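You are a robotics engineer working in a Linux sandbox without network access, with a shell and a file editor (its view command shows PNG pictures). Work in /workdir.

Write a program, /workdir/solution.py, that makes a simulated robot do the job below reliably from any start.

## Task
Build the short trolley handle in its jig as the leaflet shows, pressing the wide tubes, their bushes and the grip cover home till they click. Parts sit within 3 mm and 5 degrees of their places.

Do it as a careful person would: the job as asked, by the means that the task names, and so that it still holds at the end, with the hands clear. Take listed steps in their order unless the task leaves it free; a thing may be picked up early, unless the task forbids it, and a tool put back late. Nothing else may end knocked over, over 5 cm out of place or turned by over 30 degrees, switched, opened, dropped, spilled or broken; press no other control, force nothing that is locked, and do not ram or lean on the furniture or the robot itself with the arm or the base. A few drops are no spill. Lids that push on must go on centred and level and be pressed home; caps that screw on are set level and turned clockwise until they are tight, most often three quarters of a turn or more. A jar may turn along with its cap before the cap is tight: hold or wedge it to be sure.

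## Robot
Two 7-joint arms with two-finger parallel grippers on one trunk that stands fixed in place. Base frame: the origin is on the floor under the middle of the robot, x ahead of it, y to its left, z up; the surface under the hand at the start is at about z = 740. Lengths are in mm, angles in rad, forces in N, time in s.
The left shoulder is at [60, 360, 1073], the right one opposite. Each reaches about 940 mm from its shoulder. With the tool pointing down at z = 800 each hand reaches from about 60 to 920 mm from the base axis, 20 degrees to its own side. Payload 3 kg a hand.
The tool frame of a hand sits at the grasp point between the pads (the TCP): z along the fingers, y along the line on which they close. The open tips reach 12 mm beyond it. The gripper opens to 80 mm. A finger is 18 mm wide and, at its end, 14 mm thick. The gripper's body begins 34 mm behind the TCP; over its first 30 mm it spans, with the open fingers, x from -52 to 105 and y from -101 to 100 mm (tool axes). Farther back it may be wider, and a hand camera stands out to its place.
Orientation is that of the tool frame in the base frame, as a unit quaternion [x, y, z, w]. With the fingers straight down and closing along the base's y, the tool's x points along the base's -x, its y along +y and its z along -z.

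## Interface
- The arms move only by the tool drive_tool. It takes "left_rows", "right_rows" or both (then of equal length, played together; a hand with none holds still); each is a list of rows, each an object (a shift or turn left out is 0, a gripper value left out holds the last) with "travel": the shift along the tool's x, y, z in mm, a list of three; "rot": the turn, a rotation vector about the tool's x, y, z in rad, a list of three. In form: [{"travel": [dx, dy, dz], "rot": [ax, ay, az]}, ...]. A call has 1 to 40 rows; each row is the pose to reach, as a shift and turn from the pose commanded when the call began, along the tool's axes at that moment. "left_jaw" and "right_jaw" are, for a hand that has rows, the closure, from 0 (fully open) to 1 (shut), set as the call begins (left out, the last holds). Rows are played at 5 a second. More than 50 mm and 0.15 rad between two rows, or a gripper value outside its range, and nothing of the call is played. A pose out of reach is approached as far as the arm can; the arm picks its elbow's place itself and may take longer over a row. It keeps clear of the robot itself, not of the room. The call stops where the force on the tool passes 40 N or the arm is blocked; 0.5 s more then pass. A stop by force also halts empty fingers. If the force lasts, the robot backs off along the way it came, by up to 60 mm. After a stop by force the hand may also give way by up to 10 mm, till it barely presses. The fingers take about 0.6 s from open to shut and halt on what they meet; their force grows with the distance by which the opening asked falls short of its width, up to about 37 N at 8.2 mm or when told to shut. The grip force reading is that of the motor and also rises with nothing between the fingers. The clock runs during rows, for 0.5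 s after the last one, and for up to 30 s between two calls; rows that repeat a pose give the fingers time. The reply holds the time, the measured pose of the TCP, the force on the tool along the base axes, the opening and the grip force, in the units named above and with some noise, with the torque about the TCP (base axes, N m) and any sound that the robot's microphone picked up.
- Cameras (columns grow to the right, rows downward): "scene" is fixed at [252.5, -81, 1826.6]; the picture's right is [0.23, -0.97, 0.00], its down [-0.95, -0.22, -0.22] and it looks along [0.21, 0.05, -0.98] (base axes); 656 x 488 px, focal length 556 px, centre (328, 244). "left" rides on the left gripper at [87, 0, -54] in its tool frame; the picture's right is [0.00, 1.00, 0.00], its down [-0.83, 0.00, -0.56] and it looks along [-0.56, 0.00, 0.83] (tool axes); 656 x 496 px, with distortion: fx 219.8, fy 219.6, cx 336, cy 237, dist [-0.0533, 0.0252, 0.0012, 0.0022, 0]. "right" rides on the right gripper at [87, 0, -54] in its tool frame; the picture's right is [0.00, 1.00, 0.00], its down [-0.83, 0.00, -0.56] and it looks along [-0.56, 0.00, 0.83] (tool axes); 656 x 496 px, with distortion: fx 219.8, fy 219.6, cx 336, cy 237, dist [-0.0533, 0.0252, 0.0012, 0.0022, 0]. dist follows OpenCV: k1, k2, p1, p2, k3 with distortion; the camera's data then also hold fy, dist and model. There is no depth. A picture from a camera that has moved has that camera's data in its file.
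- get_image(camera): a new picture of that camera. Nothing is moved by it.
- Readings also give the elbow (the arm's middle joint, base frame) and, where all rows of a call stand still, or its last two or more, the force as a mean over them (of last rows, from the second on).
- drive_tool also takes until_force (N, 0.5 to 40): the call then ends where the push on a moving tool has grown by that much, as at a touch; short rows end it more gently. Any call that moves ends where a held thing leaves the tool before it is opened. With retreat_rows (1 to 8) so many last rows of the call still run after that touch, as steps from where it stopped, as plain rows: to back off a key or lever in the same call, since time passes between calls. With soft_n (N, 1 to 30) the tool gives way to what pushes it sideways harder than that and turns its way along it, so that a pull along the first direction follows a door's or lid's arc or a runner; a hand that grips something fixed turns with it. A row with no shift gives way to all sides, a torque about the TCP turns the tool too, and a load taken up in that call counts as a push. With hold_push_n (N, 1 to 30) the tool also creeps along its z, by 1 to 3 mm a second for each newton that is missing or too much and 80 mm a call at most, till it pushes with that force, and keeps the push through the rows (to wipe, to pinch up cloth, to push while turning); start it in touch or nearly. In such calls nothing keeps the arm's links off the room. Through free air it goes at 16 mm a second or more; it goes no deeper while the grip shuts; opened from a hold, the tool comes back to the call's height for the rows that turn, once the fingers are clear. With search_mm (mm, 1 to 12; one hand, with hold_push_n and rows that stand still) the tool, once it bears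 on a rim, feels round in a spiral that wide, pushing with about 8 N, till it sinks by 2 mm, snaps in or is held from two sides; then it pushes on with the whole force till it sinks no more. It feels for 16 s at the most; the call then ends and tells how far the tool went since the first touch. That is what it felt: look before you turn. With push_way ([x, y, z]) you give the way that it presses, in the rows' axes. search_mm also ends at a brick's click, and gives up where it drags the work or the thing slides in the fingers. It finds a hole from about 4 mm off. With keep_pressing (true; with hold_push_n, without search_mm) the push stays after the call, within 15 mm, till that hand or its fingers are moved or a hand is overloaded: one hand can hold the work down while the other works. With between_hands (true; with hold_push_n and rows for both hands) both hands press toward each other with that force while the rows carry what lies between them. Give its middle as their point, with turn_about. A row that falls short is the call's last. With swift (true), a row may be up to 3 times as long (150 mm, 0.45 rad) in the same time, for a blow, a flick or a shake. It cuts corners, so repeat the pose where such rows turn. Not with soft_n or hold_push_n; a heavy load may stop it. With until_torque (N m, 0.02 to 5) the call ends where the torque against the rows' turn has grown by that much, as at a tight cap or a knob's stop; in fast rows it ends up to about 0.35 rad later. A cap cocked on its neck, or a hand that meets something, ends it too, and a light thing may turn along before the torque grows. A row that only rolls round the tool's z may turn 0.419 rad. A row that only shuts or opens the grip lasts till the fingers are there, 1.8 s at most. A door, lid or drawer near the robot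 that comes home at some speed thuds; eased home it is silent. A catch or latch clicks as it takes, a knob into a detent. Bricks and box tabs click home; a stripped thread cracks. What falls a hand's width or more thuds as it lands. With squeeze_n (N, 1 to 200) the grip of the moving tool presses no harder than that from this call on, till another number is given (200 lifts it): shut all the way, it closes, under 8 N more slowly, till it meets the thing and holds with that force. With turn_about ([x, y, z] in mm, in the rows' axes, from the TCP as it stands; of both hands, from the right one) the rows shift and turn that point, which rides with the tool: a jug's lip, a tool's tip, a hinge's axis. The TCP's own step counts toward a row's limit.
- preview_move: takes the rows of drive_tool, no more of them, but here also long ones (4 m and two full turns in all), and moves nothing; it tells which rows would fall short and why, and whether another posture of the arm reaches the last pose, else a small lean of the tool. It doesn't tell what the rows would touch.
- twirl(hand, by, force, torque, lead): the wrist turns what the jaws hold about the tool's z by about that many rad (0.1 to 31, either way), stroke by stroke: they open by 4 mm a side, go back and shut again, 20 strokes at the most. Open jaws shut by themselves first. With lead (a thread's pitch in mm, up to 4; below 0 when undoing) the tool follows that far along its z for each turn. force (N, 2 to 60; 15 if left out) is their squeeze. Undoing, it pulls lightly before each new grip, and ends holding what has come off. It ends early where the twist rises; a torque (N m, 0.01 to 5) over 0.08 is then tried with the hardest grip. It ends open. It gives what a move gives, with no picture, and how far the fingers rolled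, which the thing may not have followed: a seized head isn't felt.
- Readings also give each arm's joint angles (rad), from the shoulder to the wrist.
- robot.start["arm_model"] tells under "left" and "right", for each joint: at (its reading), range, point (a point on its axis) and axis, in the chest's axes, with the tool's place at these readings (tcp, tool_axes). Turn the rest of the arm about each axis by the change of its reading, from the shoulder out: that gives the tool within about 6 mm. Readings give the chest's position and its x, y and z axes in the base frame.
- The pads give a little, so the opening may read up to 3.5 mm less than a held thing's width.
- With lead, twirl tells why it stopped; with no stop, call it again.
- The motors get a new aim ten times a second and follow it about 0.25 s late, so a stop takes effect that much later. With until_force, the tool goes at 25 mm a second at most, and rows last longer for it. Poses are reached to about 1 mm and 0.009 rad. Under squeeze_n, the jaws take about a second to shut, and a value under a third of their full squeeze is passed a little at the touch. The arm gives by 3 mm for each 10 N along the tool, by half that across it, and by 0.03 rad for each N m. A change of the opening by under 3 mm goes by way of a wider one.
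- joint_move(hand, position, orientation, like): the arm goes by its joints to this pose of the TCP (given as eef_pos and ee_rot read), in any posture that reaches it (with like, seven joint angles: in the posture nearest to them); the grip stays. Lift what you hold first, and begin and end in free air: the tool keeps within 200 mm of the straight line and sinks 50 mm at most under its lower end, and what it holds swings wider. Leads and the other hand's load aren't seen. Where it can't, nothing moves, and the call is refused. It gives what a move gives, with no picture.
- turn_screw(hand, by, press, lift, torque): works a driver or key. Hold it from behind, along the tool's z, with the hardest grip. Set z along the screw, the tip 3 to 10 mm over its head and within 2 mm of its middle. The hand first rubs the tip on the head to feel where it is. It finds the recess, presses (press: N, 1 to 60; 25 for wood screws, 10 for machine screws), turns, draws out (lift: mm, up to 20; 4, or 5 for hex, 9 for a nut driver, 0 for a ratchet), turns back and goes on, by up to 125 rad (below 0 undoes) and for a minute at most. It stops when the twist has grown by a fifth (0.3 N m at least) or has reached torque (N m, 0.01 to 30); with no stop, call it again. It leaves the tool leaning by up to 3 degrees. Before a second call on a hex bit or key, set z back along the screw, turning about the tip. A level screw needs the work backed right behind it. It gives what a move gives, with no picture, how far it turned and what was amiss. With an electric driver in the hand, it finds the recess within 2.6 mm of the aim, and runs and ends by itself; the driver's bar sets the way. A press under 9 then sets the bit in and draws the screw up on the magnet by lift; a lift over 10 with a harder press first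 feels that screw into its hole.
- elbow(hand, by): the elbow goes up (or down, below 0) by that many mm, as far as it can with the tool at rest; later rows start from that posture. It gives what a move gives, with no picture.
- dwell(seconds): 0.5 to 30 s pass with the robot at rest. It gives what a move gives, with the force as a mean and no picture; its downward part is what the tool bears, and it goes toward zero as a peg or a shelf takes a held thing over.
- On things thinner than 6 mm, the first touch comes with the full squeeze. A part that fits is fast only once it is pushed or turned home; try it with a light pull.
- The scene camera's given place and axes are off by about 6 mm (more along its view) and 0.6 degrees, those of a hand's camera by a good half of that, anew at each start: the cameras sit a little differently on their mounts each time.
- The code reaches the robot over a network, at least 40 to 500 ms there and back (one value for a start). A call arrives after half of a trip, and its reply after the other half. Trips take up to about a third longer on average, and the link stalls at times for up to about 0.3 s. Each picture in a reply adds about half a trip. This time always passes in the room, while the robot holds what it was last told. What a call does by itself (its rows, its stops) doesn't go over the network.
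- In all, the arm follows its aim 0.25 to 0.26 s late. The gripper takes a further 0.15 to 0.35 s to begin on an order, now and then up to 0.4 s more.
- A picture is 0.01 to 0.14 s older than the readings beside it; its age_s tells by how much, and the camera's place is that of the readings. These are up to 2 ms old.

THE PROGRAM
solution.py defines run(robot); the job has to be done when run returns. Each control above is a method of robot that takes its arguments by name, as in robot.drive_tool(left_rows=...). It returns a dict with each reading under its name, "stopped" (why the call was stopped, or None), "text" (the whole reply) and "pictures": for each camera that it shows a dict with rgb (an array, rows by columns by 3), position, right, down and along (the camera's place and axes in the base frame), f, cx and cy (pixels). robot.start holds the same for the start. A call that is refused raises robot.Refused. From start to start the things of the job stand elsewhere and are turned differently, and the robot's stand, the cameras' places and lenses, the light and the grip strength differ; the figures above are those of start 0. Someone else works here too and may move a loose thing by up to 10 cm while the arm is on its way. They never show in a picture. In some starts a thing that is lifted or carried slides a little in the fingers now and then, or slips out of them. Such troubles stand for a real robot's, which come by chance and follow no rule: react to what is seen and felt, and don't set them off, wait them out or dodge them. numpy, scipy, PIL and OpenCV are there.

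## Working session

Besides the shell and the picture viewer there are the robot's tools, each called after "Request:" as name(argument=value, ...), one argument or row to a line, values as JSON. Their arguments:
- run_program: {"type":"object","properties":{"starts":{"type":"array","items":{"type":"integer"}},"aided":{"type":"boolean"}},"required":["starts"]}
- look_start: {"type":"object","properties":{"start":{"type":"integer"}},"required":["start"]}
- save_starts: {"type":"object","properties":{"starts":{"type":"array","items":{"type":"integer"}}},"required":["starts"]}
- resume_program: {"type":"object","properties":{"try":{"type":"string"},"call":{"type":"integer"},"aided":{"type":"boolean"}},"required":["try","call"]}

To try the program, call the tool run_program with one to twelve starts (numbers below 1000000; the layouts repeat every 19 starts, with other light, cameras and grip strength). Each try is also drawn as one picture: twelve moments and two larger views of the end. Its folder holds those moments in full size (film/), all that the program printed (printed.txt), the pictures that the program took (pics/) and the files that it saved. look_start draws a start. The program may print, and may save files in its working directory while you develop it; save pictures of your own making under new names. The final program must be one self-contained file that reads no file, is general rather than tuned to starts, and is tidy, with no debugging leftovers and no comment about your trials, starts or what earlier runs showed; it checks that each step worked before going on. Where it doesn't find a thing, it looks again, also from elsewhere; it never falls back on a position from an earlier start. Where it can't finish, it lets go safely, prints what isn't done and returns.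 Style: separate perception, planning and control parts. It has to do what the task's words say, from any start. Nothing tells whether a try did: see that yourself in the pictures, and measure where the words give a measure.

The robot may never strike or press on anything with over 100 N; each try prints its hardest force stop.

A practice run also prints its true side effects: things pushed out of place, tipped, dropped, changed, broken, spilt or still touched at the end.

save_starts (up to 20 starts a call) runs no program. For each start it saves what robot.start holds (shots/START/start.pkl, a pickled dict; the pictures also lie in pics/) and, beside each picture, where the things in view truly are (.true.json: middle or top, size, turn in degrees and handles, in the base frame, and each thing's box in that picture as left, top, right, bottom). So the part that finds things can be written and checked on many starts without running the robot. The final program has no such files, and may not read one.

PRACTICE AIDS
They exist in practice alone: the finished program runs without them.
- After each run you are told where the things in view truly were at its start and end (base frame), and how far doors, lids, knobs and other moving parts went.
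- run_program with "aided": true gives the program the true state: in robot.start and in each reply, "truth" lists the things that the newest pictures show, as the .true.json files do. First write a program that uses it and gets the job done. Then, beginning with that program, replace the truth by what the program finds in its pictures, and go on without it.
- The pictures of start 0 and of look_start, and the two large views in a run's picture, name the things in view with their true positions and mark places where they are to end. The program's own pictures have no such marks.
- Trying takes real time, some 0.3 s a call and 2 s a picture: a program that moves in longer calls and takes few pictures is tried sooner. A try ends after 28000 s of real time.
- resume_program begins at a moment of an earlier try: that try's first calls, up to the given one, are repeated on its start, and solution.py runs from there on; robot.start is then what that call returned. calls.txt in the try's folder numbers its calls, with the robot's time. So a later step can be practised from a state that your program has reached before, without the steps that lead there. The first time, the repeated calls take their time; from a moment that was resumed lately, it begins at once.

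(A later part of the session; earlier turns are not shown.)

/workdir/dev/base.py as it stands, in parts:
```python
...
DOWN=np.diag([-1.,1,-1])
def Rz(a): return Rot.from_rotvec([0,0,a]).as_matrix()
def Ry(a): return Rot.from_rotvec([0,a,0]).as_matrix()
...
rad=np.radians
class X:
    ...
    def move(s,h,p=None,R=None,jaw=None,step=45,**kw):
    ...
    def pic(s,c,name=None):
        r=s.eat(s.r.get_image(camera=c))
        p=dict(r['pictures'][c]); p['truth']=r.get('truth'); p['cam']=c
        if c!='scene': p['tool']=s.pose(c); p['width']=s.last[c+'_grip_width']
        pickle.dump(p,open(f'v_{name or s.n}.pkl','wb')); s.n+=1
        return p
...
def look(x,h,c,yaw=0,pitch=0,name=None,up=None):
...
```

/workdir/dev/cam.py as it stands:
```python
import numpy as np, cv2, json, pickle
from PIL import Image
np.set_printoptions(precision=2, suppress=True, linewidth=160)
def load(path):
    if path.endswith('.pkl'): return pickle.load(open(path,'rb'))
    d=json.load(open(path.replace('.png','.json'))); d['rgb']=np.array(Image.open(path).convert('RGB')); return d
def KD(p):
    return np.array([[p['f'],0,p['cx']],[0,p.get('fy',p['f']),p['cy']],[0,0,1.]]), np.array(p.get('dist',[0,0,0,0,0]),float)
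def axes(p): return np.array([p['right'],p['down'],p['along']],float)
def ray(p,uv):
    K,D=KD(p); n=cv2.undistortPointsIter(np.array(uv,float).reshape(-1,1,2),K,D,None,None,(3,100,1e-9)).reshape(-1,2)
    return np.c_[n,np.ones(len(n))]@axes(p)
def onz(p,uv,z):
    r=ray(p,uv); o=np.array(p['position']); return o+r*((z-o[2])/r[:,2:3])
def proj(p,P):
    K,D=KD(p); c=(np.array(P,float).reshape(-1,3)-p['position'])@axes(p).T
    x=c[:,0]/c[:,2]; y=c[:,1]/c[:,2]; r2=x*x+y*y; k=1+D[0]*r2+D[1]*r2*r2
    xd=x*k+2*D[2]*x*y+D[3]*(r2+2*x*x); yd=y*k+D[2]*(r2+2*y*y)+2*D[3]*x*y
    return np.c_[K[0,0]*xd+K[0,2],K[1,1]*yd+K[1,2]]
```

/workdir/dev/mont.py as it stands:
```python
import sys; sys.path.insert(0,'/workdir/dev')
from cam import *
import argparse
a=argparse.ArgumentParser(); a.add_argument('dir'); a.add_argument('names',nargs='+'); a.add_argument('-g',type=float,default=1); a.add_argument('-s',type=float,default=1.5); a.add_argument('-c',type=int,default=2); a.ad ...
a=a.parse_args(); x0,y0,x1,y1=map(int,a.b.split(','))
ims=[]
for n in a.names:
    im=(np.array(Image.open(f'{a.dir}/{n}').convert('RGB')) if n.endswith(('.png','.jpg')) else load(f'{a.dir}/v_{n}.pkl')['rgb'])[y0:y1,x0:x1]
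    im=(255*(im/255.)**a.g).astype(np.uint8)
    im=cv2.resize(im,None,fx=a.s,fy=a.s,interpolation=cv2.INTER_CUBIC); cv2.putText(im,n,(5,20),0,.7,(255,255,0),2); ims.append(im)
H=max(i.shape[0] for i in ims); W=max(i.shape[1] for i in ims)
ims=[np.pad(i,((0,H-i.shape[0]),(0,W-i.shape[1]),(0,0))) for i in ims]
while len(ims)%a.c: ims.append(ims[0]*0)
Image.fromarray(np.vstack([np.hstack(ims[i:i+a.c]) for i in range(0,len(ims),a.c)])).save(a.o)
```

View /workdir/pics/m.png

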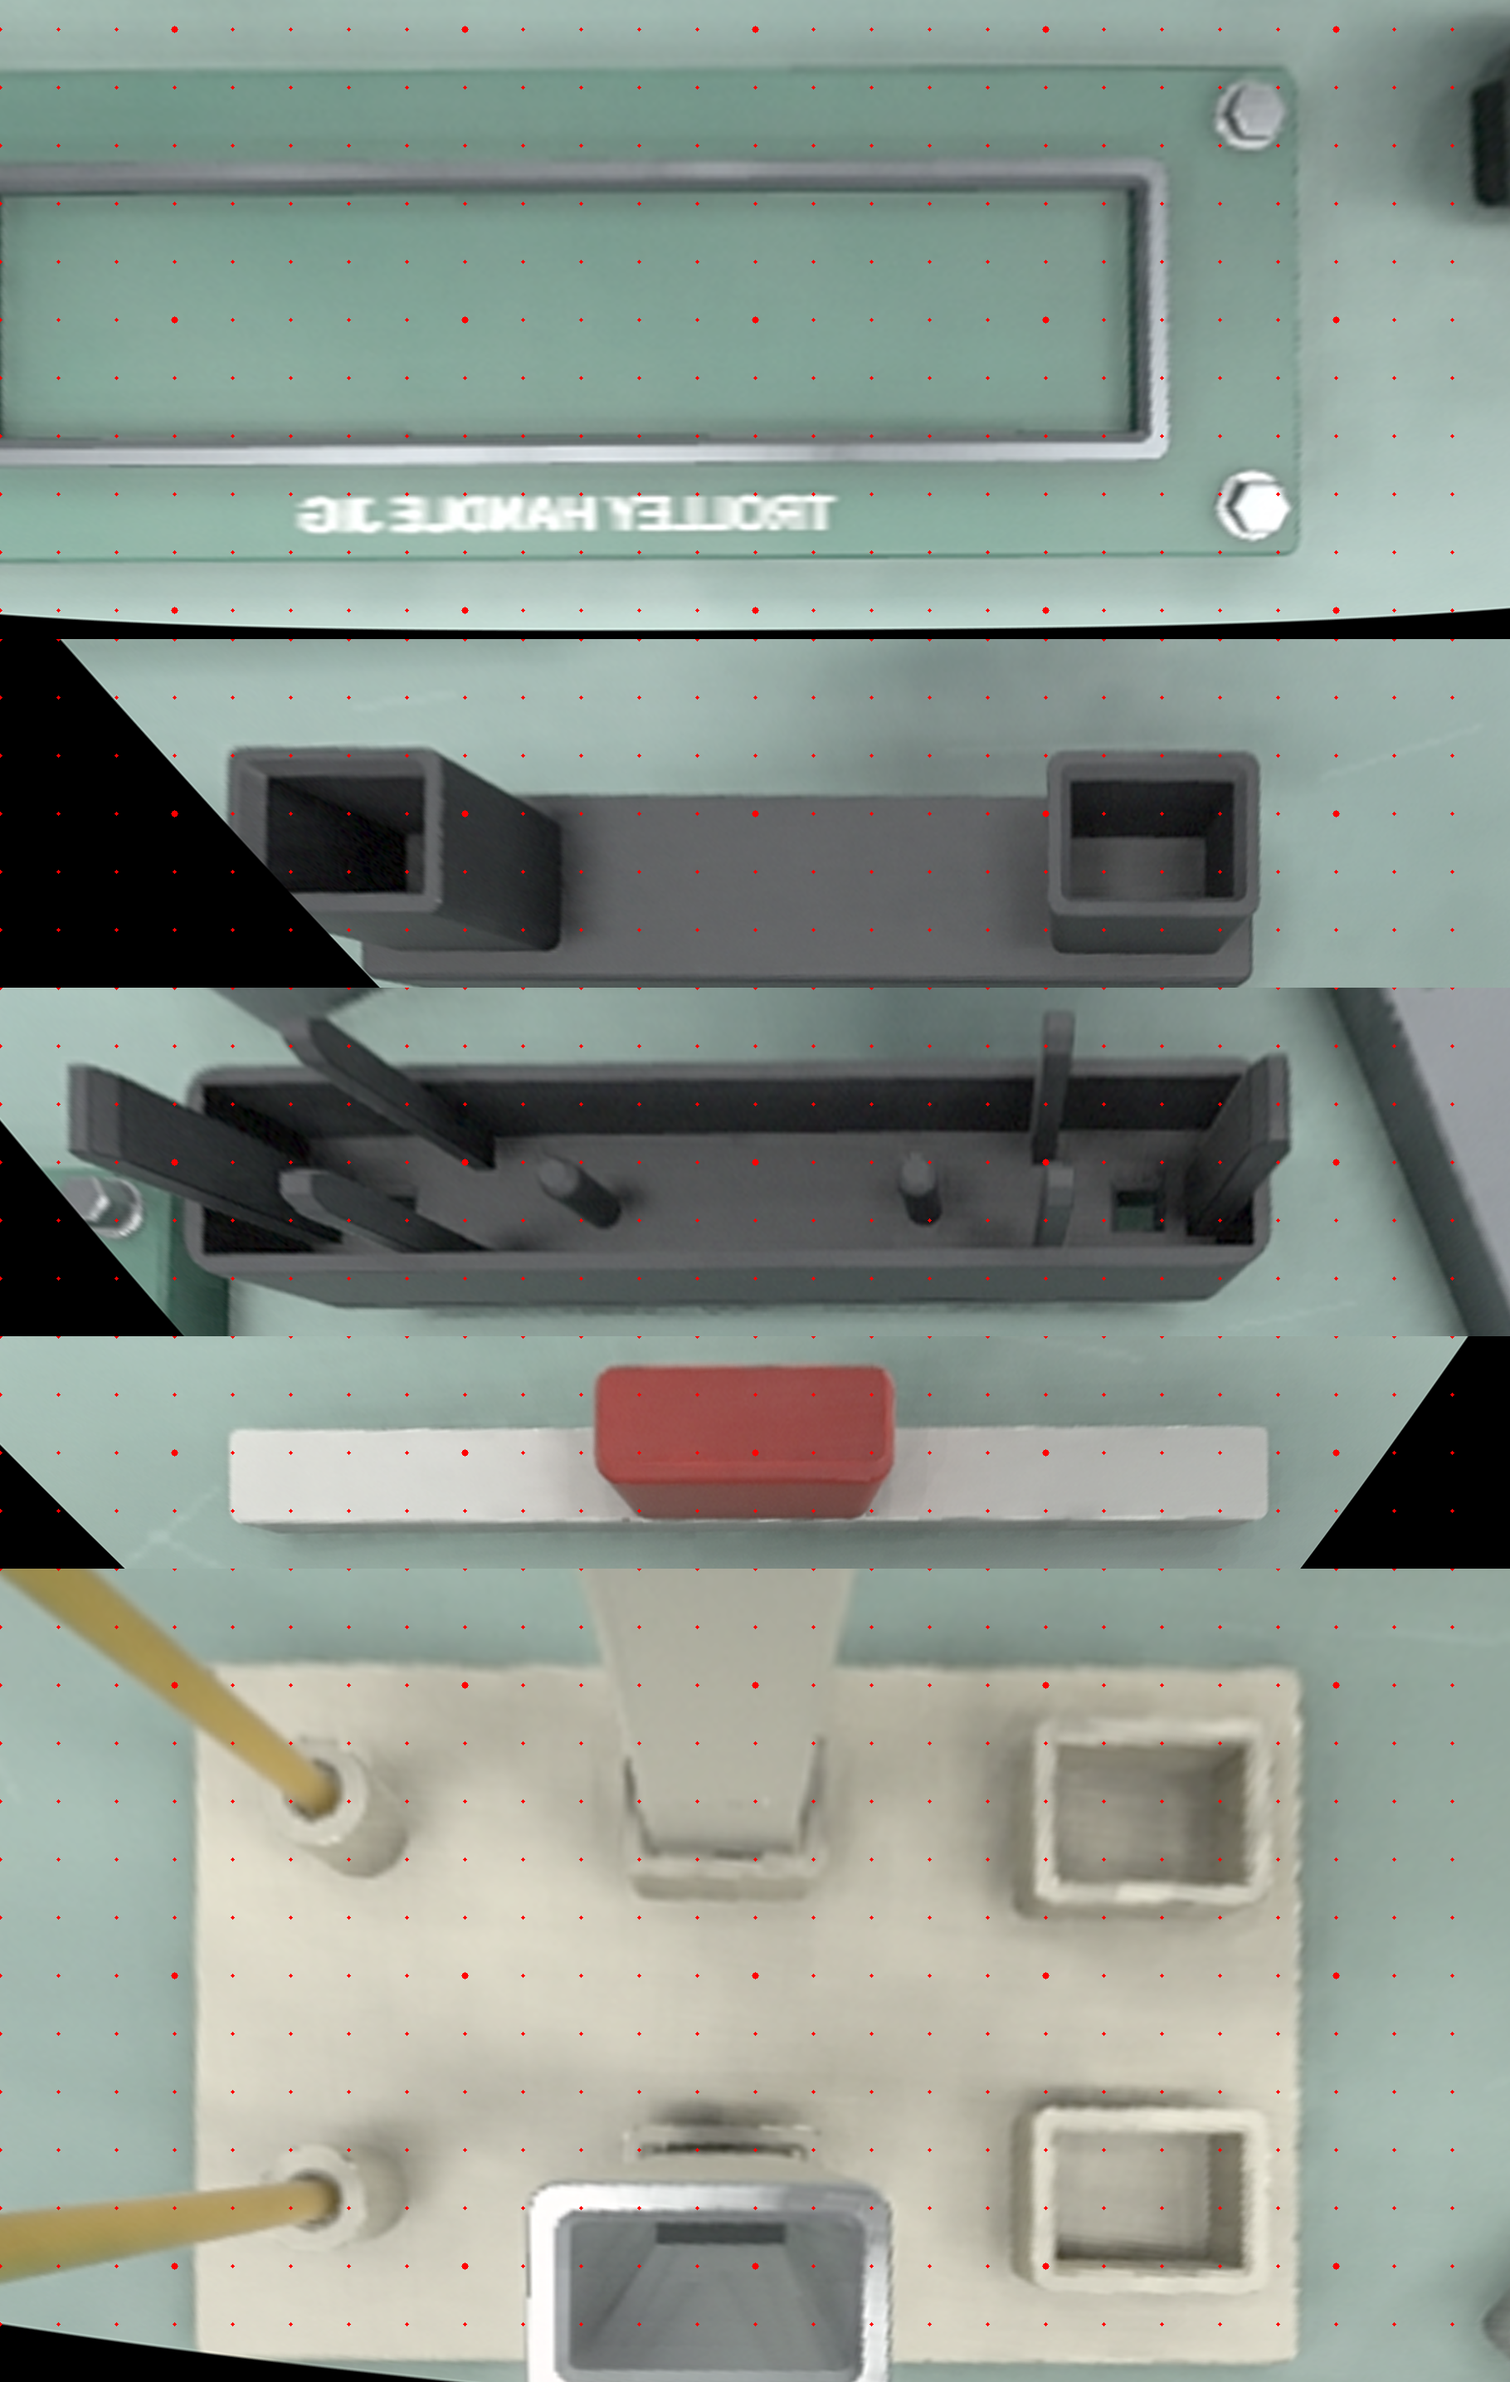

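```bash
cd /workdir; mkdir -p src; cat > src/10_geometry.py <<'E'
import itertools
from dataclasses import dataclass, field

import cv2
import numpy as np
from scipy import ndimage
from scipy.spatial import cKDTree
from scipy.spatial.transform import Rotation

# ======================================================================
# Geometry: poses are 4 x 4 matrices, lengths mm, angles rad
# ======================================================================

X, Y, Z = np.eye(3)
DEG = np.pi / 180


def pose(rotation=np.eye(3), position=(0, 0, 0)):
    T = np.eye(4)
    T[:3, :3] = rotation
    T[:3, 3] = position
    return T


def shift(x=0.0, y=0.0, z=0.0):
    return pose(position=(x, y, z))


def turn(rotvec):
    return pose(cv2.Rodrigues(np.array(rotvec, float))[0])


def twist(v):
    """The pose made of the shift v[:3] and the rotation vector v[3:]."""
    T = turn(v[3:6])
    T[:3, 3] = v[:3]
    return T


def untwist(T):
    return np.r_[T[:3, 3], Rotation.from_matrix(T[:3, :3]).as_rotvec()]


def inverse(T):
    return pose(T[:3, :3].T, -T[:3, :3].T @ T[:3, 3])


def carry(T, points):
    return np.asarray(points, float) @ T[:3, :3].T + T[:3, 3]


def length(v):
    return np.linalg.norm(v, axis=-1)


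def angle_between(A, B):
    return np.arccos(np.clip((np.sum(A[:3, :3] * B[:3, :3]) - 1) / 2, -1, 1))


def wrap(angle):
    return (angle + np.pi) % (2 * np.pi) - np.pi


def at_height(T, z):
    return shift(z=z - T[2, 3]) @ T


class Block:
    """An upright prism with rounded corners, less the prisms in `holes`."""

    SIDES = np.array([X, Y, (X + Y) / 2 ** 0.5, (X - Y) / 2 ** 0.5, Z])

    def __init__(self, size, span, radius=0.0, at=(0, 0), holes=(), colour=None, rims=(0, 1)):
        self.half = np.array([size[0], size[1], span[1] - span[0]]) / 2
        self.centre = np.array([at[0], at[1], (span[0] + span[1]) / 2])
        self.span, self.radius, self.holes, self.colour, self.rims = span, radius, holes, colour, rims
        corner = (self.half[0] + self.half[1] - 2 * radius) / 2 ** 0.5 + radius
        self.extent = np.array([self.half[0], self.half[1], corner, corner, self.half[2]])

    def crossing(self, eye, rays, grow):
        """Where the rays from the eye enter and leave the prism, in ray lengths."""
        offset = self.SIDES @ (self.centre - eye)
        slope = 1 / (self.SIDES @ rays.T + 1e-12)
        middle, reach = offset[:, None] * slope, (self.extent + grow)[:, None] * np.abs(slope)
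        return (middle - reach).max(0), (middle + reach).min(0)

    def outline(self, z, step):
        """Points round the prism at height z, and the step from each to the next."""
        core, points = self.half[:2] - self.radius, []
        corners = core * np.array([[1, 1], [-1, 1], [-1, -1], [1, -1], [1, 1]])
        for k in range(4):
            out = np.array([-np.sin(k * np.pi / 2), np.cos(k * np.pi / 2)])
            n = int(self.radius * np.pi / 2 / step + 0.53)
            for a in (k + (np.arange(n) + 0.5) / max(n, 1)) * np.pi / 2:
                way = np.array([np.cos(a), np.sin(a)]) * self.radius
                points.append([*(corners[k] + way), z, -way[1] * np.pi / 2 / n, way[0] * np.pi / 2 / n, 0])
            side = corners[k + 1] - corners[k]
            n = min(int(length(side) / step + 0.53), 60)
            for t in (np.arange(n) + 0.5) / max(n, 1):
                points.append([*(corners[k] + t * side + out * self.radius), z, *(side / n), 0])
        return np.reshape(points, (-1, 6))

    def flanks(self, eye, step):
        """Points on the two upright lines that bound the prism as the eye sees it."""
        way = eye[:2] - self.centre[:2]
        if np.all(np.abs(way) < self.half[:2] + 1):
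            return np.zeros((0, 6))
        corners = (self.half[:2] - self.radius) * np.array([[1, 1], [-1, 1], [-1, -1], [1, -1]])
        rays = corners - way
        ahead = np.arctan2(-way[1], -way[0])
        bearings = wrap(np.arctan2(rays[:, 1], rays[:, 0]) - ahead)
        n = max(int(2 * self.half[2] / step + 0.53), 1)
        points = []
        for sign in (1, -1):
            grazing = bearings + sign * np.arcsin(np.minimum(self.radius / length(rays), 1))
            k = np.argmax(sign * grazing)
            a = ahead + grazing[k]
            spot = self.centre[:2] + corners[k] + sign * self.radius * np.array([-np.sin(a), np.cos(a)])
            rise = 2 * self.half[2] / n
            points += [[*spot, self.span[0] + (i + 0.5) * rise, 0, 0, rise] for i in range(n)]
        return np.array(points)


class Shape:
    """A rigid thing made of blocks. Its frame lies in the middle of its underside."""

    STEP = 1.5

    def __init__(self, name, colour, blocks):
        self.name, self.colour, self.blocks = name, colour, blocks
        self.low = np.min([b.centre - b.half for b in blocks], 0)
        self.high = np.max([b.centre + b.half for b in blocks], 0)
        self.size, self.centre = self.high - self.low, (self.high + self.low) / 2
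        self.corners = np.array(list(itertools.product(*zip(self.low, self.high))))
        self.rims = [b.outline(b.span[k], self.STEP)
                     for solid in blocks for b in (solid, *solid.holes) for k in b.rims]

    def edges(self, eye):
        """Edge points, their steps and their curve numbers for an eye in the shape's frame."""
        curves = self.rims + [b.flanks(eye, self.STEP) for b in self.blocks]
        data = np.vstack(curves)
        return data[:, :3], data[:, 3:], np.repeat(np.arange(len(curves)), [len(c) for c in curves])

    def cast(self, eye, rays, grow=0.0):
        """How far each ray goes till it hits the shape (inf: it misses), and which block it hits."""
        depth, which = np.full(len(rays), np.inf), np.zeros(len(rays), int)
        for k, block in enumerate(self.blocks):
            enter, leave = block.crossing(eye, rays, grow * (1 + block.radius / 4))
            near = np.flatnonzero((enter < leave) & (leave > 0))
            enter, leave = enter[near], leave[near]
            gaps = [hole.crossing(eye, rays[near], abs(grow) + 0.01) for hole in block.holes]
            for start, end in gaps + gaps[-2::-1]:
                enter = np.where((start <= enter) & (enter < end), end, enter)
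            hit = (enter < leave) & (enter < depth[near])
            depth[near[hit]], which[near[hit]] = enter[hit], k
        return depth, which
E
cat > src/30_view.py <<'E'


class View:
    """A picture with its camera's lens and pose."""

    def __init__(self, picture, camera, tool=None, opening=80.0):
        self.rgb = np.asarray(picture["rgb"], np.float32)
        self.camera, self.tool, self.opening = camera, tool, opening
        self.focal = np.array([picture["f"], picture.get("fy", picture["f"])])
        self.middle = np.array([picture["cx"], picture["cy"]]) + PIXEL_ORIGIN
        self.dist = np.array(picture.get("dist", np.zeros(5)), float)

    def pixels(self, points):
        """Pixels of points given in the camera's frame; far outside for those behind it."""
        depth = np.maximum(points[:, 2], 1e-3)
        x, y = np.clip(points[:, 0] / depth, -3, 3), np.clip(points[:, 1] / depth, -3, 3)
        k1, k2, p1, p2, k3 = self.dist
        r2 = x * x + y * y
        radial = 1 + r2 * (k1 + r2 * (k2 + r2 * k3))
        return np.stack([x * radial + 2 * p1 * x * y + p2 * (r2 + 2 * x * x),
                         y * radial + 2 * p2 * x * y + p1 * (r2 + 2 * y * y)], 1) * self.focal + self.middle

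    def project(self, points):
        return self.pixels(carry(inverse(self.camera), points))

    def rays(self, pixels):
        """Rays through the pixels, in the camera's frame."""
        lens = np.array([[self.focal[0], 0, self.middle[0]], [0, self.focal[1], self.middle[1]], [0, 0, 1]])
        flat = cv2.undistortPointsIter(np.array(pixels, float).reshape(-1, 1, 2), lens, self.dist,
                                       None, None, (cv2.TERM_CRITERIA_COUNT, 12, 0)).reshape(-1, 2)
        return np.c_[flat, np.ones(len(flat))]

    def inside(self, pixels, margin=3):
        limit = np.array([self.rgb.shape[1], min(self.rgb.shape[0], LAST_FREE_ROW)]) - 1 - margin
        return np.all((pixels > margin) & (pixels < limit), -1)


def sample(image, pixels):
    grid = pixels.astype(np.float32).reshape(-1, pixels.shape[-2], 2)
    values = cv2.remap(image, grid, None, cv2.INTER_LINEAR, borderMode=cv2.BORDER_REPLICATE)
    return values.reshape(pixels.shape[:-1] + image.shape[2:])


def unhidden(points, bodies):
    """Which points (camera frame) none of the bodies (shape, pose in the camera frame) hides."""
    free = np.ones(len(points), bool)
    for shape, T in bodies:
        centre = carry(T, shape.centre)
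        along = np.clip(points @ centre / np.sum(points ** 2, 1), 0, 1)
        near = np.flatnonzero(free & (length(points * along[:, None] - centre) < length(shape.size) / 2 + 1))
        if len(near):
            depth, _ = shape.cast(inverse(T)[:3, 3], points[near] @ T[:3, :3], -0.2)
            free[near] = depth > 1
    return free


class Edges:
    """The edges of a shape that a view shows, and where its picture has them."""

    def __init__(self, view, shape, T, screens):
        self.view = view
        points, steps, curves = shape.edges(inverse(T)[:3, 3])
        keep = np.flatnonzero(view.inside(view.pixels(carry(T, points))))
        keep = keep[unhidden(carry(T, points[keep]), [(shape, T), *screens])]
        self.points, curves = points[keep], curves[keep]
        pixels = view.pixels(carry(T, self.points))
        along = view.pixels(carry(T, self.points + steps[keep])) - pixels
        spacing = length(along) + 1e-9
        self.along = along / spacing[:, None]
        self.across = self.along[:, ::-1] * [1, -1]
        self.share = np.minimum(spacing / 3, 1)
        self.room = np.full(len(keep), 20.0)
        if len(keep):
            a, b = cKDTree(pixels).query_pairs(7, output_type="ndarray").T
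            twins = (curves[a] != curves[b]) & (np.abs(np.sum(self.along[a] * self.along[b], 1)) > 0.9)
            a, b = a[twins], b[twins]
            gap = np.abs(np.sum((pixels[a] - pixels[b]) * self.across[a], 1))
            np.minimum.at(self.room, np.r_[a, b], np.r_[gap, gap])

    def seek(self, T, reach):
        """Looks across each edge, `reach` pixels to either side, for the step in colour."""
        pixels = self.view.pixels(carry(T, self.points))
        offsets = np.arange(-np.ceil(reach) - 1.5, np.ceil(reach) + 1.6, 0.5)
        line = pixels[:, None] + offsets[:, None] * self.across[:, None]
        profile = sum(sample(self.view.rgb, line + s * self.along[:, None]) for s in (-1.2, 0, 1.2)) / 3
        profile = ndimage.gaussian_filter1d(profile, 1.3, axis=1, order=1, mode="nearest")[:, 2:-2]
        slope, offsets = 2 * length(profile) / 3 ** 0.5, offsets[2:-2]
        peak = (slope[:, 1:-1] >= slope[:, :-2]) & (slope[:, 1:-1] > slope[:, 2:])
        merit = peak * np.sqrt(slope[:, 1:-1]) * np.exp(-(offsets[1:-1] / reach) ** 2)
        k, rows = merit.argmax(1) + 1, np.arange(len(pixels))
        before, top, after = slope[rows, k - 1], slope[rows, k], slope[rows, k + 1]
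        offset = offsets[k] + np.clip(0.25 * (after - before) / (2 * top - before - after + 1e-9), -0.3, 0.3)
        self.found = pixels + offset[:, None] * self.across
        self.strength = np.clip((top - 1.5) / 8, 0, 1) * (merit.max(1) > 0)
        self.weight = self.share * self.strength * np.clip((self.room / 4) ** 2, 0.1, 1)

    def misses(self, T):
        return np.sum((self.view.pixels(carry(T, self.points)) - self.found) * self.across, 1)


def fit_edges(sights, spread, reaches=(8, 5, 3, 2, 1.5)):
    """Fits parameters so that the shapes' edges lie on those of the pictures.

    A sight is (view, shape, place, screens), where place(x) is the shape's pose in the camera's
    frame. `spread` tells how far each parameter may be from 0. Gives the parameters, their
    standard errors and the part of the edges that the pictures confirm.
    """
    spread = np.array(spread, float)
    x, nudges = np.zeros(len(spread)), np.diag(spread * 1e-4)
    normal = np.diag(spread ** -2)
    for reach in reaches:
        seen = [(Edges(view, shape, place(x), screens), place) for view, shape, place, screens in sights]
        seen = [(edges, place) for edges, place in seen if len(edges.points)]
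        if not seen:
            return x, spread, 0.0
        for _ in range(2):
            for edges, place in seen:
                edges.seek(place(x), reach)
            miss, *nudged = (np.concatenate([edges.misses(place(x + d)) for edges, place in seen])
                             for d in (0, *nudges))
            slopes = (np.array(nudged) - miss).T / np.diag(nudges)
            weight, step = np.concatenate([edges.weight for edges, _ in seen]), np.zeros(len(x))
            for _ in range(4):
                w = weight / (1 + ((miss + slopes @ step) / (0.35 * reach)) ** 2) ** 2
                normal = slopes.T @ (slopes * w[:, None]) + np.diag(spread ** -2)
                step = -np.linalg.solve(normal, slopes.T @ (w * miss) + x / spread ** 2)
            x = x + step
    share = np.concatenate([edges.share for edges, _ in seen])
    strength = np.concatenate([edges.strength for edges, _ in seen])
    confirmed = (np.abs(miss + slopes @ step) < 1.0) & (strength > 0.1)
    return x, np.sqrt(np.diag(np.linalg.inv(normal))), share @ confirmed / (share.sum() + 3)
E
cat > dev/lib.py <<'E'
import glob,pickle,json,sys,time
from PIL import Image
PIXEL_ORIGIN=0.0; LAST_FREE_ROW=420
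for f in ['10_geometry','30_view']: exec(compile(open(f'/workdir/src/{f}.py').read(),f,'exec'))
np.set_printoptions(precision=2, suppress=True, linewidth=160)
def campose(p): 
    return pose(Rotation.from_matrix(np.array([p['right'],p['down'],p['along']]).T).as_matrix(),p['position'])
def loadv(f):
    p=pickle.load(open(f,'rb')); v=View(p,campose(p),pose(p['tool'][1],p['tool'][0]),p['width']); v.hand=p['cam']; v.name=f.split('v_')[-1][:-4]; v.truth=p.get('truth'); return v
def overlay(view,bodies,s=3,g=0.6,crop=True,screens=()):
    im=cv2.resize((255*(view.rgb/255.)**g).astype(np.uint8),None,fx=s,fy=s,interpolation=cv2.INTER_CUBIC); allp=[]
    for i,(sh,T) in enumerate(bodies):
        e=Edges(view,sh,T,bodies[:i]+bodies[i+1:]+list(screens))
        if not len(e.points): continue
        px=(view.pixels(carry(T,e.points))+.5)*s-.5; allp.append(px)
        for u,v in px: cv2.circle(im,(int(round(u*8)),int(round(v*8))),7,(255,0,0),-1,cv2.LINE_AA,3)
    if crop and allp:
        a=np.vstack(allp); lo=np.maximum(a.min(0)-40,0).astype(int); hi=(a.max(0)+40).astype(int); im=im[lo[1]:hi[1],lo[0]:hi[0]]
    return np.ascontiguousarray(im)
def pack(ims,W=1960,out='/workdir/pics/m.png'):
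    rows=[[]]
    for im in ims:
        im=im[:,:W]
        if sum(i.shape[1] for i in rows[-1])+im.shape[1]>W: rows.append([])
        rows[-1].append(im)
    R=[]
    for r in rows:
        H=max(i.shape[0] for i in r); a=np.hstack([np.pad(i,((0,H-i.shape[0]),(0,0),(0,0))) for i in r]); R.append(np.pad(a,((0,0),(0,W-a.shape[1]),(0,0))))
    Image.fromarray(np.vstack(R)).save(out)
E
cat > dev/e4.py <<'E'
def orbit(x,h,c,r,z,yaw,name,pitch=0):
    look(x,h,[c[0]-r*np.cos(rad(yaw)),c[1]-r*np.sin(rad(yaw)),z],yaw,pitch,name)
def run(robot):
    x=X(robot)
    L='left';R='right'
    J=(529,4)
    x.move(R,[450,-450,1000])
    for i,(r,z,yaw) in enumerate([(60,1000,60),(90,920,20),(100,920,-30),(120,910,-90),(100,900,-140),(90,870,-180),(60,940,-200)]): orbit(x,L,J,r,z,yaw,f'Lj{i}')
    S=(567,246)
    for i,(r,z,yaw) in enumerate([(90,900,-180),(90,860,-180),(110,860,-135),(130,860,-90),(110,860,-45),(100,860,0)]): orbit(x,L,S,r,z,yaw,f'Ls{i}')
    x.move(L,[560,246,900])
    for i,(r,z,yaw) in enumerate([(90,900,-60),(90,900,-150)]): orbit(x,L,(414,187),r,z,yaw,f'Lf{i}')
    for i,(r,z,yaw) in enumerate([(70,900,-100),(70,830,-90),(70,830,-20)]): orbit(x,L,(682,30),r,z,yaw,f'Lb{i}')
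    x.move(L,[660,30,950]);x.move(L,[500,400,1000],DOWN)
    for i,(r,z,yaw) in enumerate([(60,1000,-50),(90,920,-20),(100,920,30),(120,910,90),(100,900,140),(90,870,180),(60,960,200)]): orbit(x,R,J,r,z,yaw,f'Rj{i}')
    for i,(r,z,yaw) in enumerate([(90,970,170),(120,960,90),(120,960,30),(120,960,-60)]): orbit(x,R,(657,-226),r,z,yaw,f'Rt{i}')
    for i,(r,z,yaw) in enumerate([(70,900,0),(90,850,60),(90,850,120)]): orbit(x,R,(440,-370),r,z,yaw,f'Rb{i}')
    # hands look at each other
    x.move(R,[500,-200,1000],Rz(rad(90))@Ry(rad(-50))@DOWN)
    x.move(L,[520,120,1000],Rz(rad(-90))@DOWN)
    x.pic(R,'H0')
    x.move(L,[520,120,1000],DOWN); x.pic(R,'H1')
    x.move(L,[520,-10,1050],DOWN); x.pic(R,'H2')
    x.move(L,[520,0,1050],Rz(rad(70))@DOWN); x.pic(R,'H3')
    x.move(L,[520,0,1050],Rz(rad(70))@DOWN,jaw=0.7); x.move(L); x.pic(R,'H4'); x.pic(L,'H4L')
E
cat dev/base.py dev/e4.py > solution.py
```

```text
(no output)
```

Request:
run_program(
  starts=[3],
  aided=true,
)

```text
start 3: the program ran to its end; ended at 89 s after 81 calls; force stops 0; side effects: none; picture: runs/007_start3/film.png
truly, at the start (base frame, mm): foot bracket middle [414.0, 187.0, 757.0], turned -88.0 degrees; top bezel middle [569.0, 405.0, 746.0], turned -23.0 degrees; grip shell middle [567.0, 246.0, 762.0], turned 89.0 degrees; button bar middle [420.0, -384.0, 750.0], turned -86.0 degrees; narrow tube middle [627.0, -227.0, 808.0], turned -96.0 degrees; push rod middle [621.0, -287.0, 800.0], turned -96.0 degrees; return spring middle [672.0, -398.0, 751.0], turned 60.0 degrees; narrow tube middle [687.0, -233.0, 808.0], turned -96.0 degrees; push rod middle [681.0, -293.0, 800.0], turned -96.0 degrees; return spring middle [410.0, -140.0, 751.0], turned -68.0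 degrees; grip cover middle [664.0, 204.0, 749.0], turned 63.0 degrees; wide tube middle [412.0, -64.0, 780.0], turned -155.0 degrees; guide bush middle [682.0, 30.0, 751.0], turned -127.0 degrees; wide tube middle [424.0, 2.0, 780.0], turned -10.0 degrees; guide bush middle [618.0, -72.0, 751.0], turned -53.0 degrees; spring stand middle [495.0, -352.0, 748.0], turned -90.0 degrees
truly, at the end (base frame, mm): foot bracket middle [414.0, 187.0, 757.0], turned -88.0 degrees; top bezel middle [569.0, 405.0, 746.0], turned -23.0 degrees; grip shell middle [567.0, 246.0, 762.0], turned 89.0 degrees; button bar middle [420.0, -384.0, 750.0], turned -86.0 degrees; narrow tube middle [627.0, -227.0, 808.0], turned -96.0 degrees; narrow tube middle [687.0, -233.0, 808.0], turned -96.0 degrees; return spring middle [410.0, -140.0, 751.0], turned -68.0 degrees; grip cover middle [664.0, 204.0, 749.0], turned 63.0 degrees; wide tube middle [412.0, -64.0, 780.0], turned -155.0 degrees; guide bush middle [682.0, 30.0, 751.0], turned -127.0 degrees; wide tube middle [424.0, 2.0, 780.0], turned -10.0 degrees; guide bush middle [618.0, -72.0, 751.0], turned -53.0 degrees; tube stand middle [657.0, -226.0, 755.0], turned -96.0 degrees; leaflet middle [849.0, 61.0, 873.0], turned -92.0 degrees
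Lj0 [542.5   27.38 946.  ] [ 0.9  -0.08  0.6 ] [-1.0, 0.0, -0.4]
Lj1 [526.18   2.97 866.  ] [-1.08  0.83 -1.2 ] [-0.1, -1.3, 0.5]
Lj2 [517.74  10.5  866.  ] [ 0.16 -0.3   1.  ] [0.6, -0.9, 0.8]
Lj3 [529.  37. 856.] [-0.1 -0.7 -0.3] [0.4, -0.4, -0.1]
Lj4 [538.96  12.36 846.  ] [-0.46 -0.06 -0.1 ] [0.3, 0.1, 0.4]
Lj5 [532.   4. 816.] [ 0.2  0.5 -0.6] [0.0, 0.1, 1.4]
Lj6 [503.63  13.23 886.  ] [ 2.37  1.07 -1.4 ] [0.6, -0.5, -0.2]
Ls0 [570. 246. 846.] [-1.5  0.5  2.7] [0.1, -0.1, 0.6]
Ls1 [570. 246. 806.] [-1.1 -1.  -0.1] [0.1, -1.1, -0.9]
Ls2 [583.26 262.26 806.  ] [0.44 0.54 0.5 ] [-0.1, -0.2, -0.6]
Ls3 [567. 289. 806.] [-0.3 -1.2 -0.5] [0.3, 0.2, 0.3]
Ls4 [550.74 262.26 806.  ] [0.16 0.74 0.7 ] [-0.3, -1.0, 0.2]
Ls5 [554. 246. 806.] [-0.1  0.3  0.1] [1.1, -0.5, -1.2]
Lf0 [412.5 189.6 846. ] [ 0.8 -1.9 -2.1] [-0.6, 0.0, -0.9]
Lf1 [416.6 188.5 846. ] [ 0.5 -0.1  0.6] [-0.2, 0.6, -0.1]
Lb0 [679.05  13.26 846.  ] [ 1.75  0.64 -0.4 ] [-0.8, -0.5, 0.0]
Lb1 [682.  13. 776.] [-0.8  0.5 -0.8] [0.6, 0.3, -0.2]
Lb2 [697.97  24.19 776.  ] [-0.57 -1.29  1.9 ] [0.3, -0.8, -0.4]
Rj0 [546.36 -16.68 946.  ] [-0.06  0.68  0.  ] [-0.3, 0.0, 0.8]
Rj1 [526.18   5.03 866.  ] [-1.08 -1.93  1.6 ] [0.3, -0.8, 1.0]
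Rj2 [517.74  -2.5  866.  ] [0.76 1.1  0.2 ] [-0.2, 0.1, -0.3]
Rj3 [529. -29. 856.] [ 0.2 -0.7  0.1] [0.4, 0.0, -0.2]
Rj4 [538.96  -4.36 846.  ] [ 0.94  0.46 -0.4 ] [-0.3, 0.8, 0.5]
Rj5 [532.   4. 816.] [-1.4 -0.4  0.1] [-0.1, -0.4, -0.2]
Rj6 [503.63  -5.23 906.  ] [ 1.17  0.03 -1.5 ] [-0.2, 1.0, 0.1]
Rt0 [ 659.95 -226.52  916.  ] [-0.95  1.02 -0.3 ] [0.0, 0.7, 0.4]
Rt1 [ 657. -259.  906.] [ 1.1 -0.1  0.5] [-0.2, -0.1, 0.8]
Rt2 [ 628.42 -242.5   906.  ] [-0.02 -1.5  -0.5 ] [0.6, 0.0, -0.1]
Rt3 [ 640.5  -197.42  906.  ] [-0.6   0.42  0.7 ] [-1.0, 0.9, 0.3]
Rb0 [ 457. -370.  846.] [ 0.2 -0.5 -1.4] [0.2, -0.2, -0.6]
Rb1 [ 438.5 -372.6  796. ] [0.7 0.7 0.6] [0.7, -0.1, -0.1]
Rb2 [ 441.5 -372.6  796. ] [-0.3 -0.5  0.1] [-0.5, 0.6, -0.1]
```

```bash
cd /workdir; cp runs/007_start3/v_*.pkl keep/geo/; python3 dev/mont.py keep/geo H0 H1 H2 H3 H4 H4L -g 0.7 -b 0,0,656,440
```

```text
(no output)
```

View /workdir/pics/m.png

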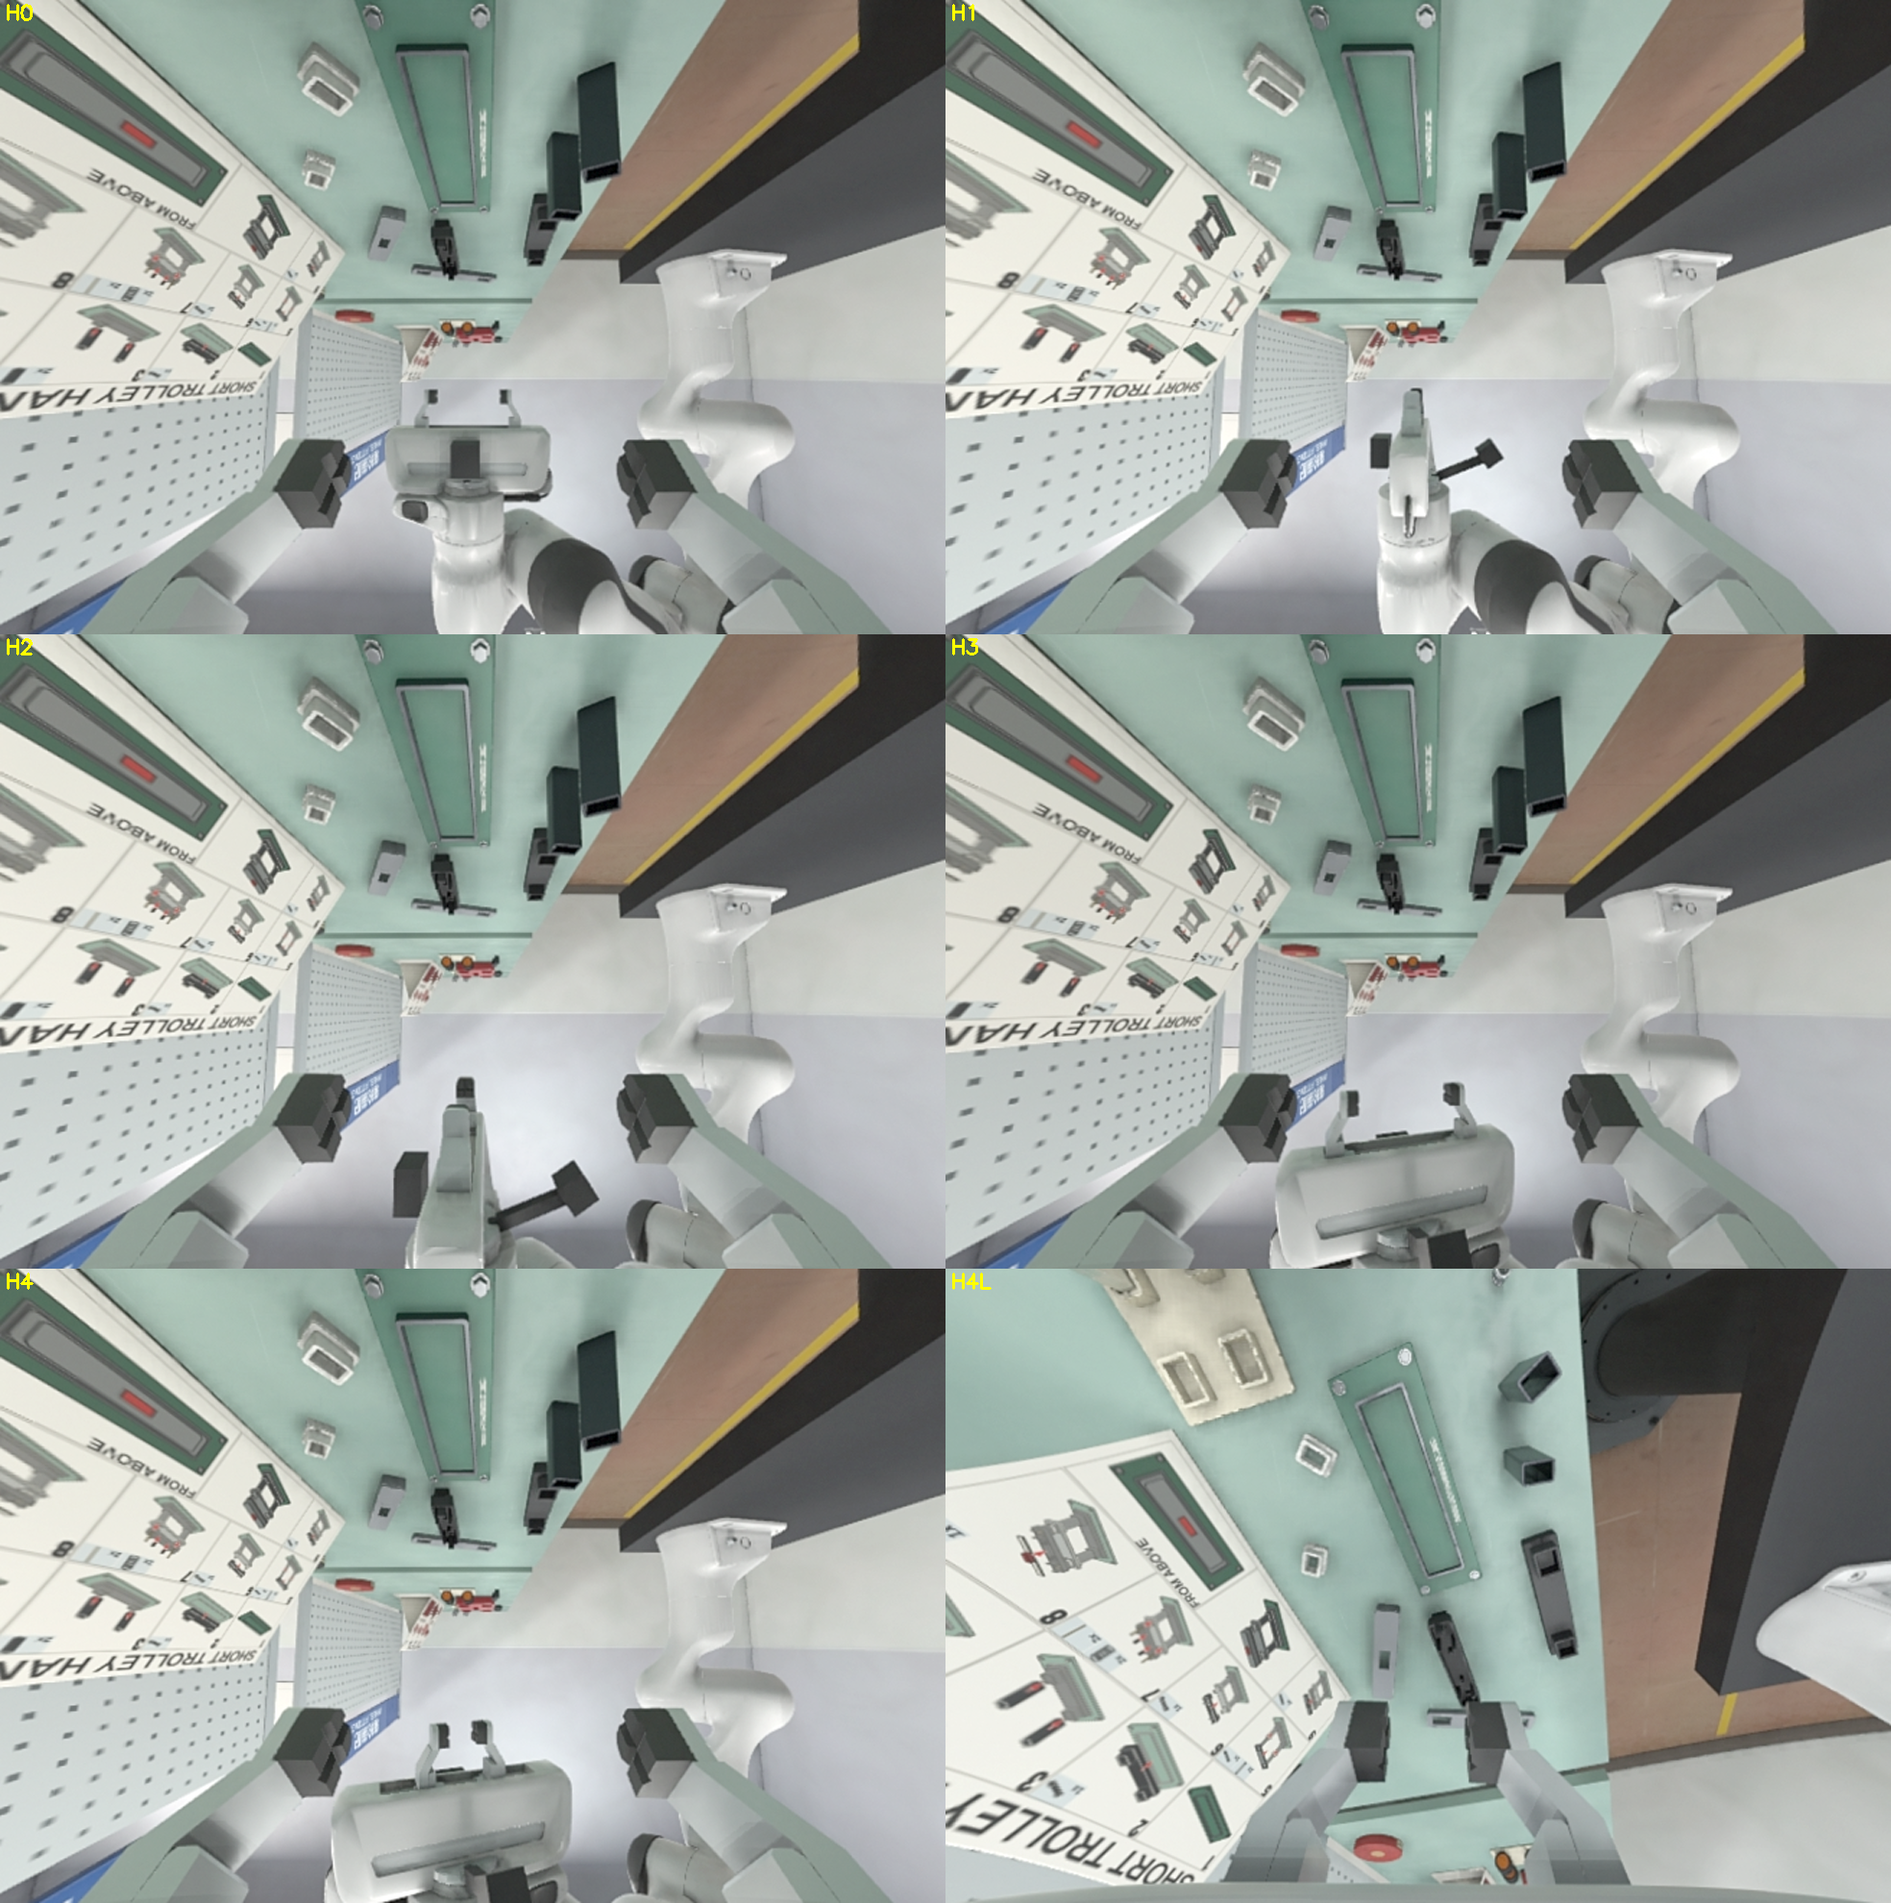

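```bash
cd /workdir; cat > dev/t2.py <<'E'
exec(open('dev/lib.py').read())
def ortho(n,o,s=3):
    v=loadv(f'keep/geo/v_{n}.pkl')
    A,B=np.meshgrid(np.arange(-130,130,1/s),np.arange(260,-30,-1/s))
    P=np.c_[o[0]-A.ravel(),np.full(A.size,o[1]),o[2]+B.ravel()]
    uv=v.project(P).reshape(*A.shape,2).astype(np.float32)
    im=cv2.remap(v.rgb.astype(np.uint8),uv[...,0],uv[...,1],cv2.INTER_CUBIC)
    for x in range(-130,130,10):
        for y in range(-30,260,10):
            cv2.circle(im,(int((x+130)*s),int((260-y)*s)),1 if x%50 or y%50 else 3,(255,0,0),-1)
    return im
pack([ortho('H0',(520,120,1000)),ortho('H1',(520,120,1000)),ortho('H2',(520,-10,1050))[400:],ortho('H4',(520,0,1050))[400:]],1560)
E
python3 dev/t2.py
```

```text
(no output)
```

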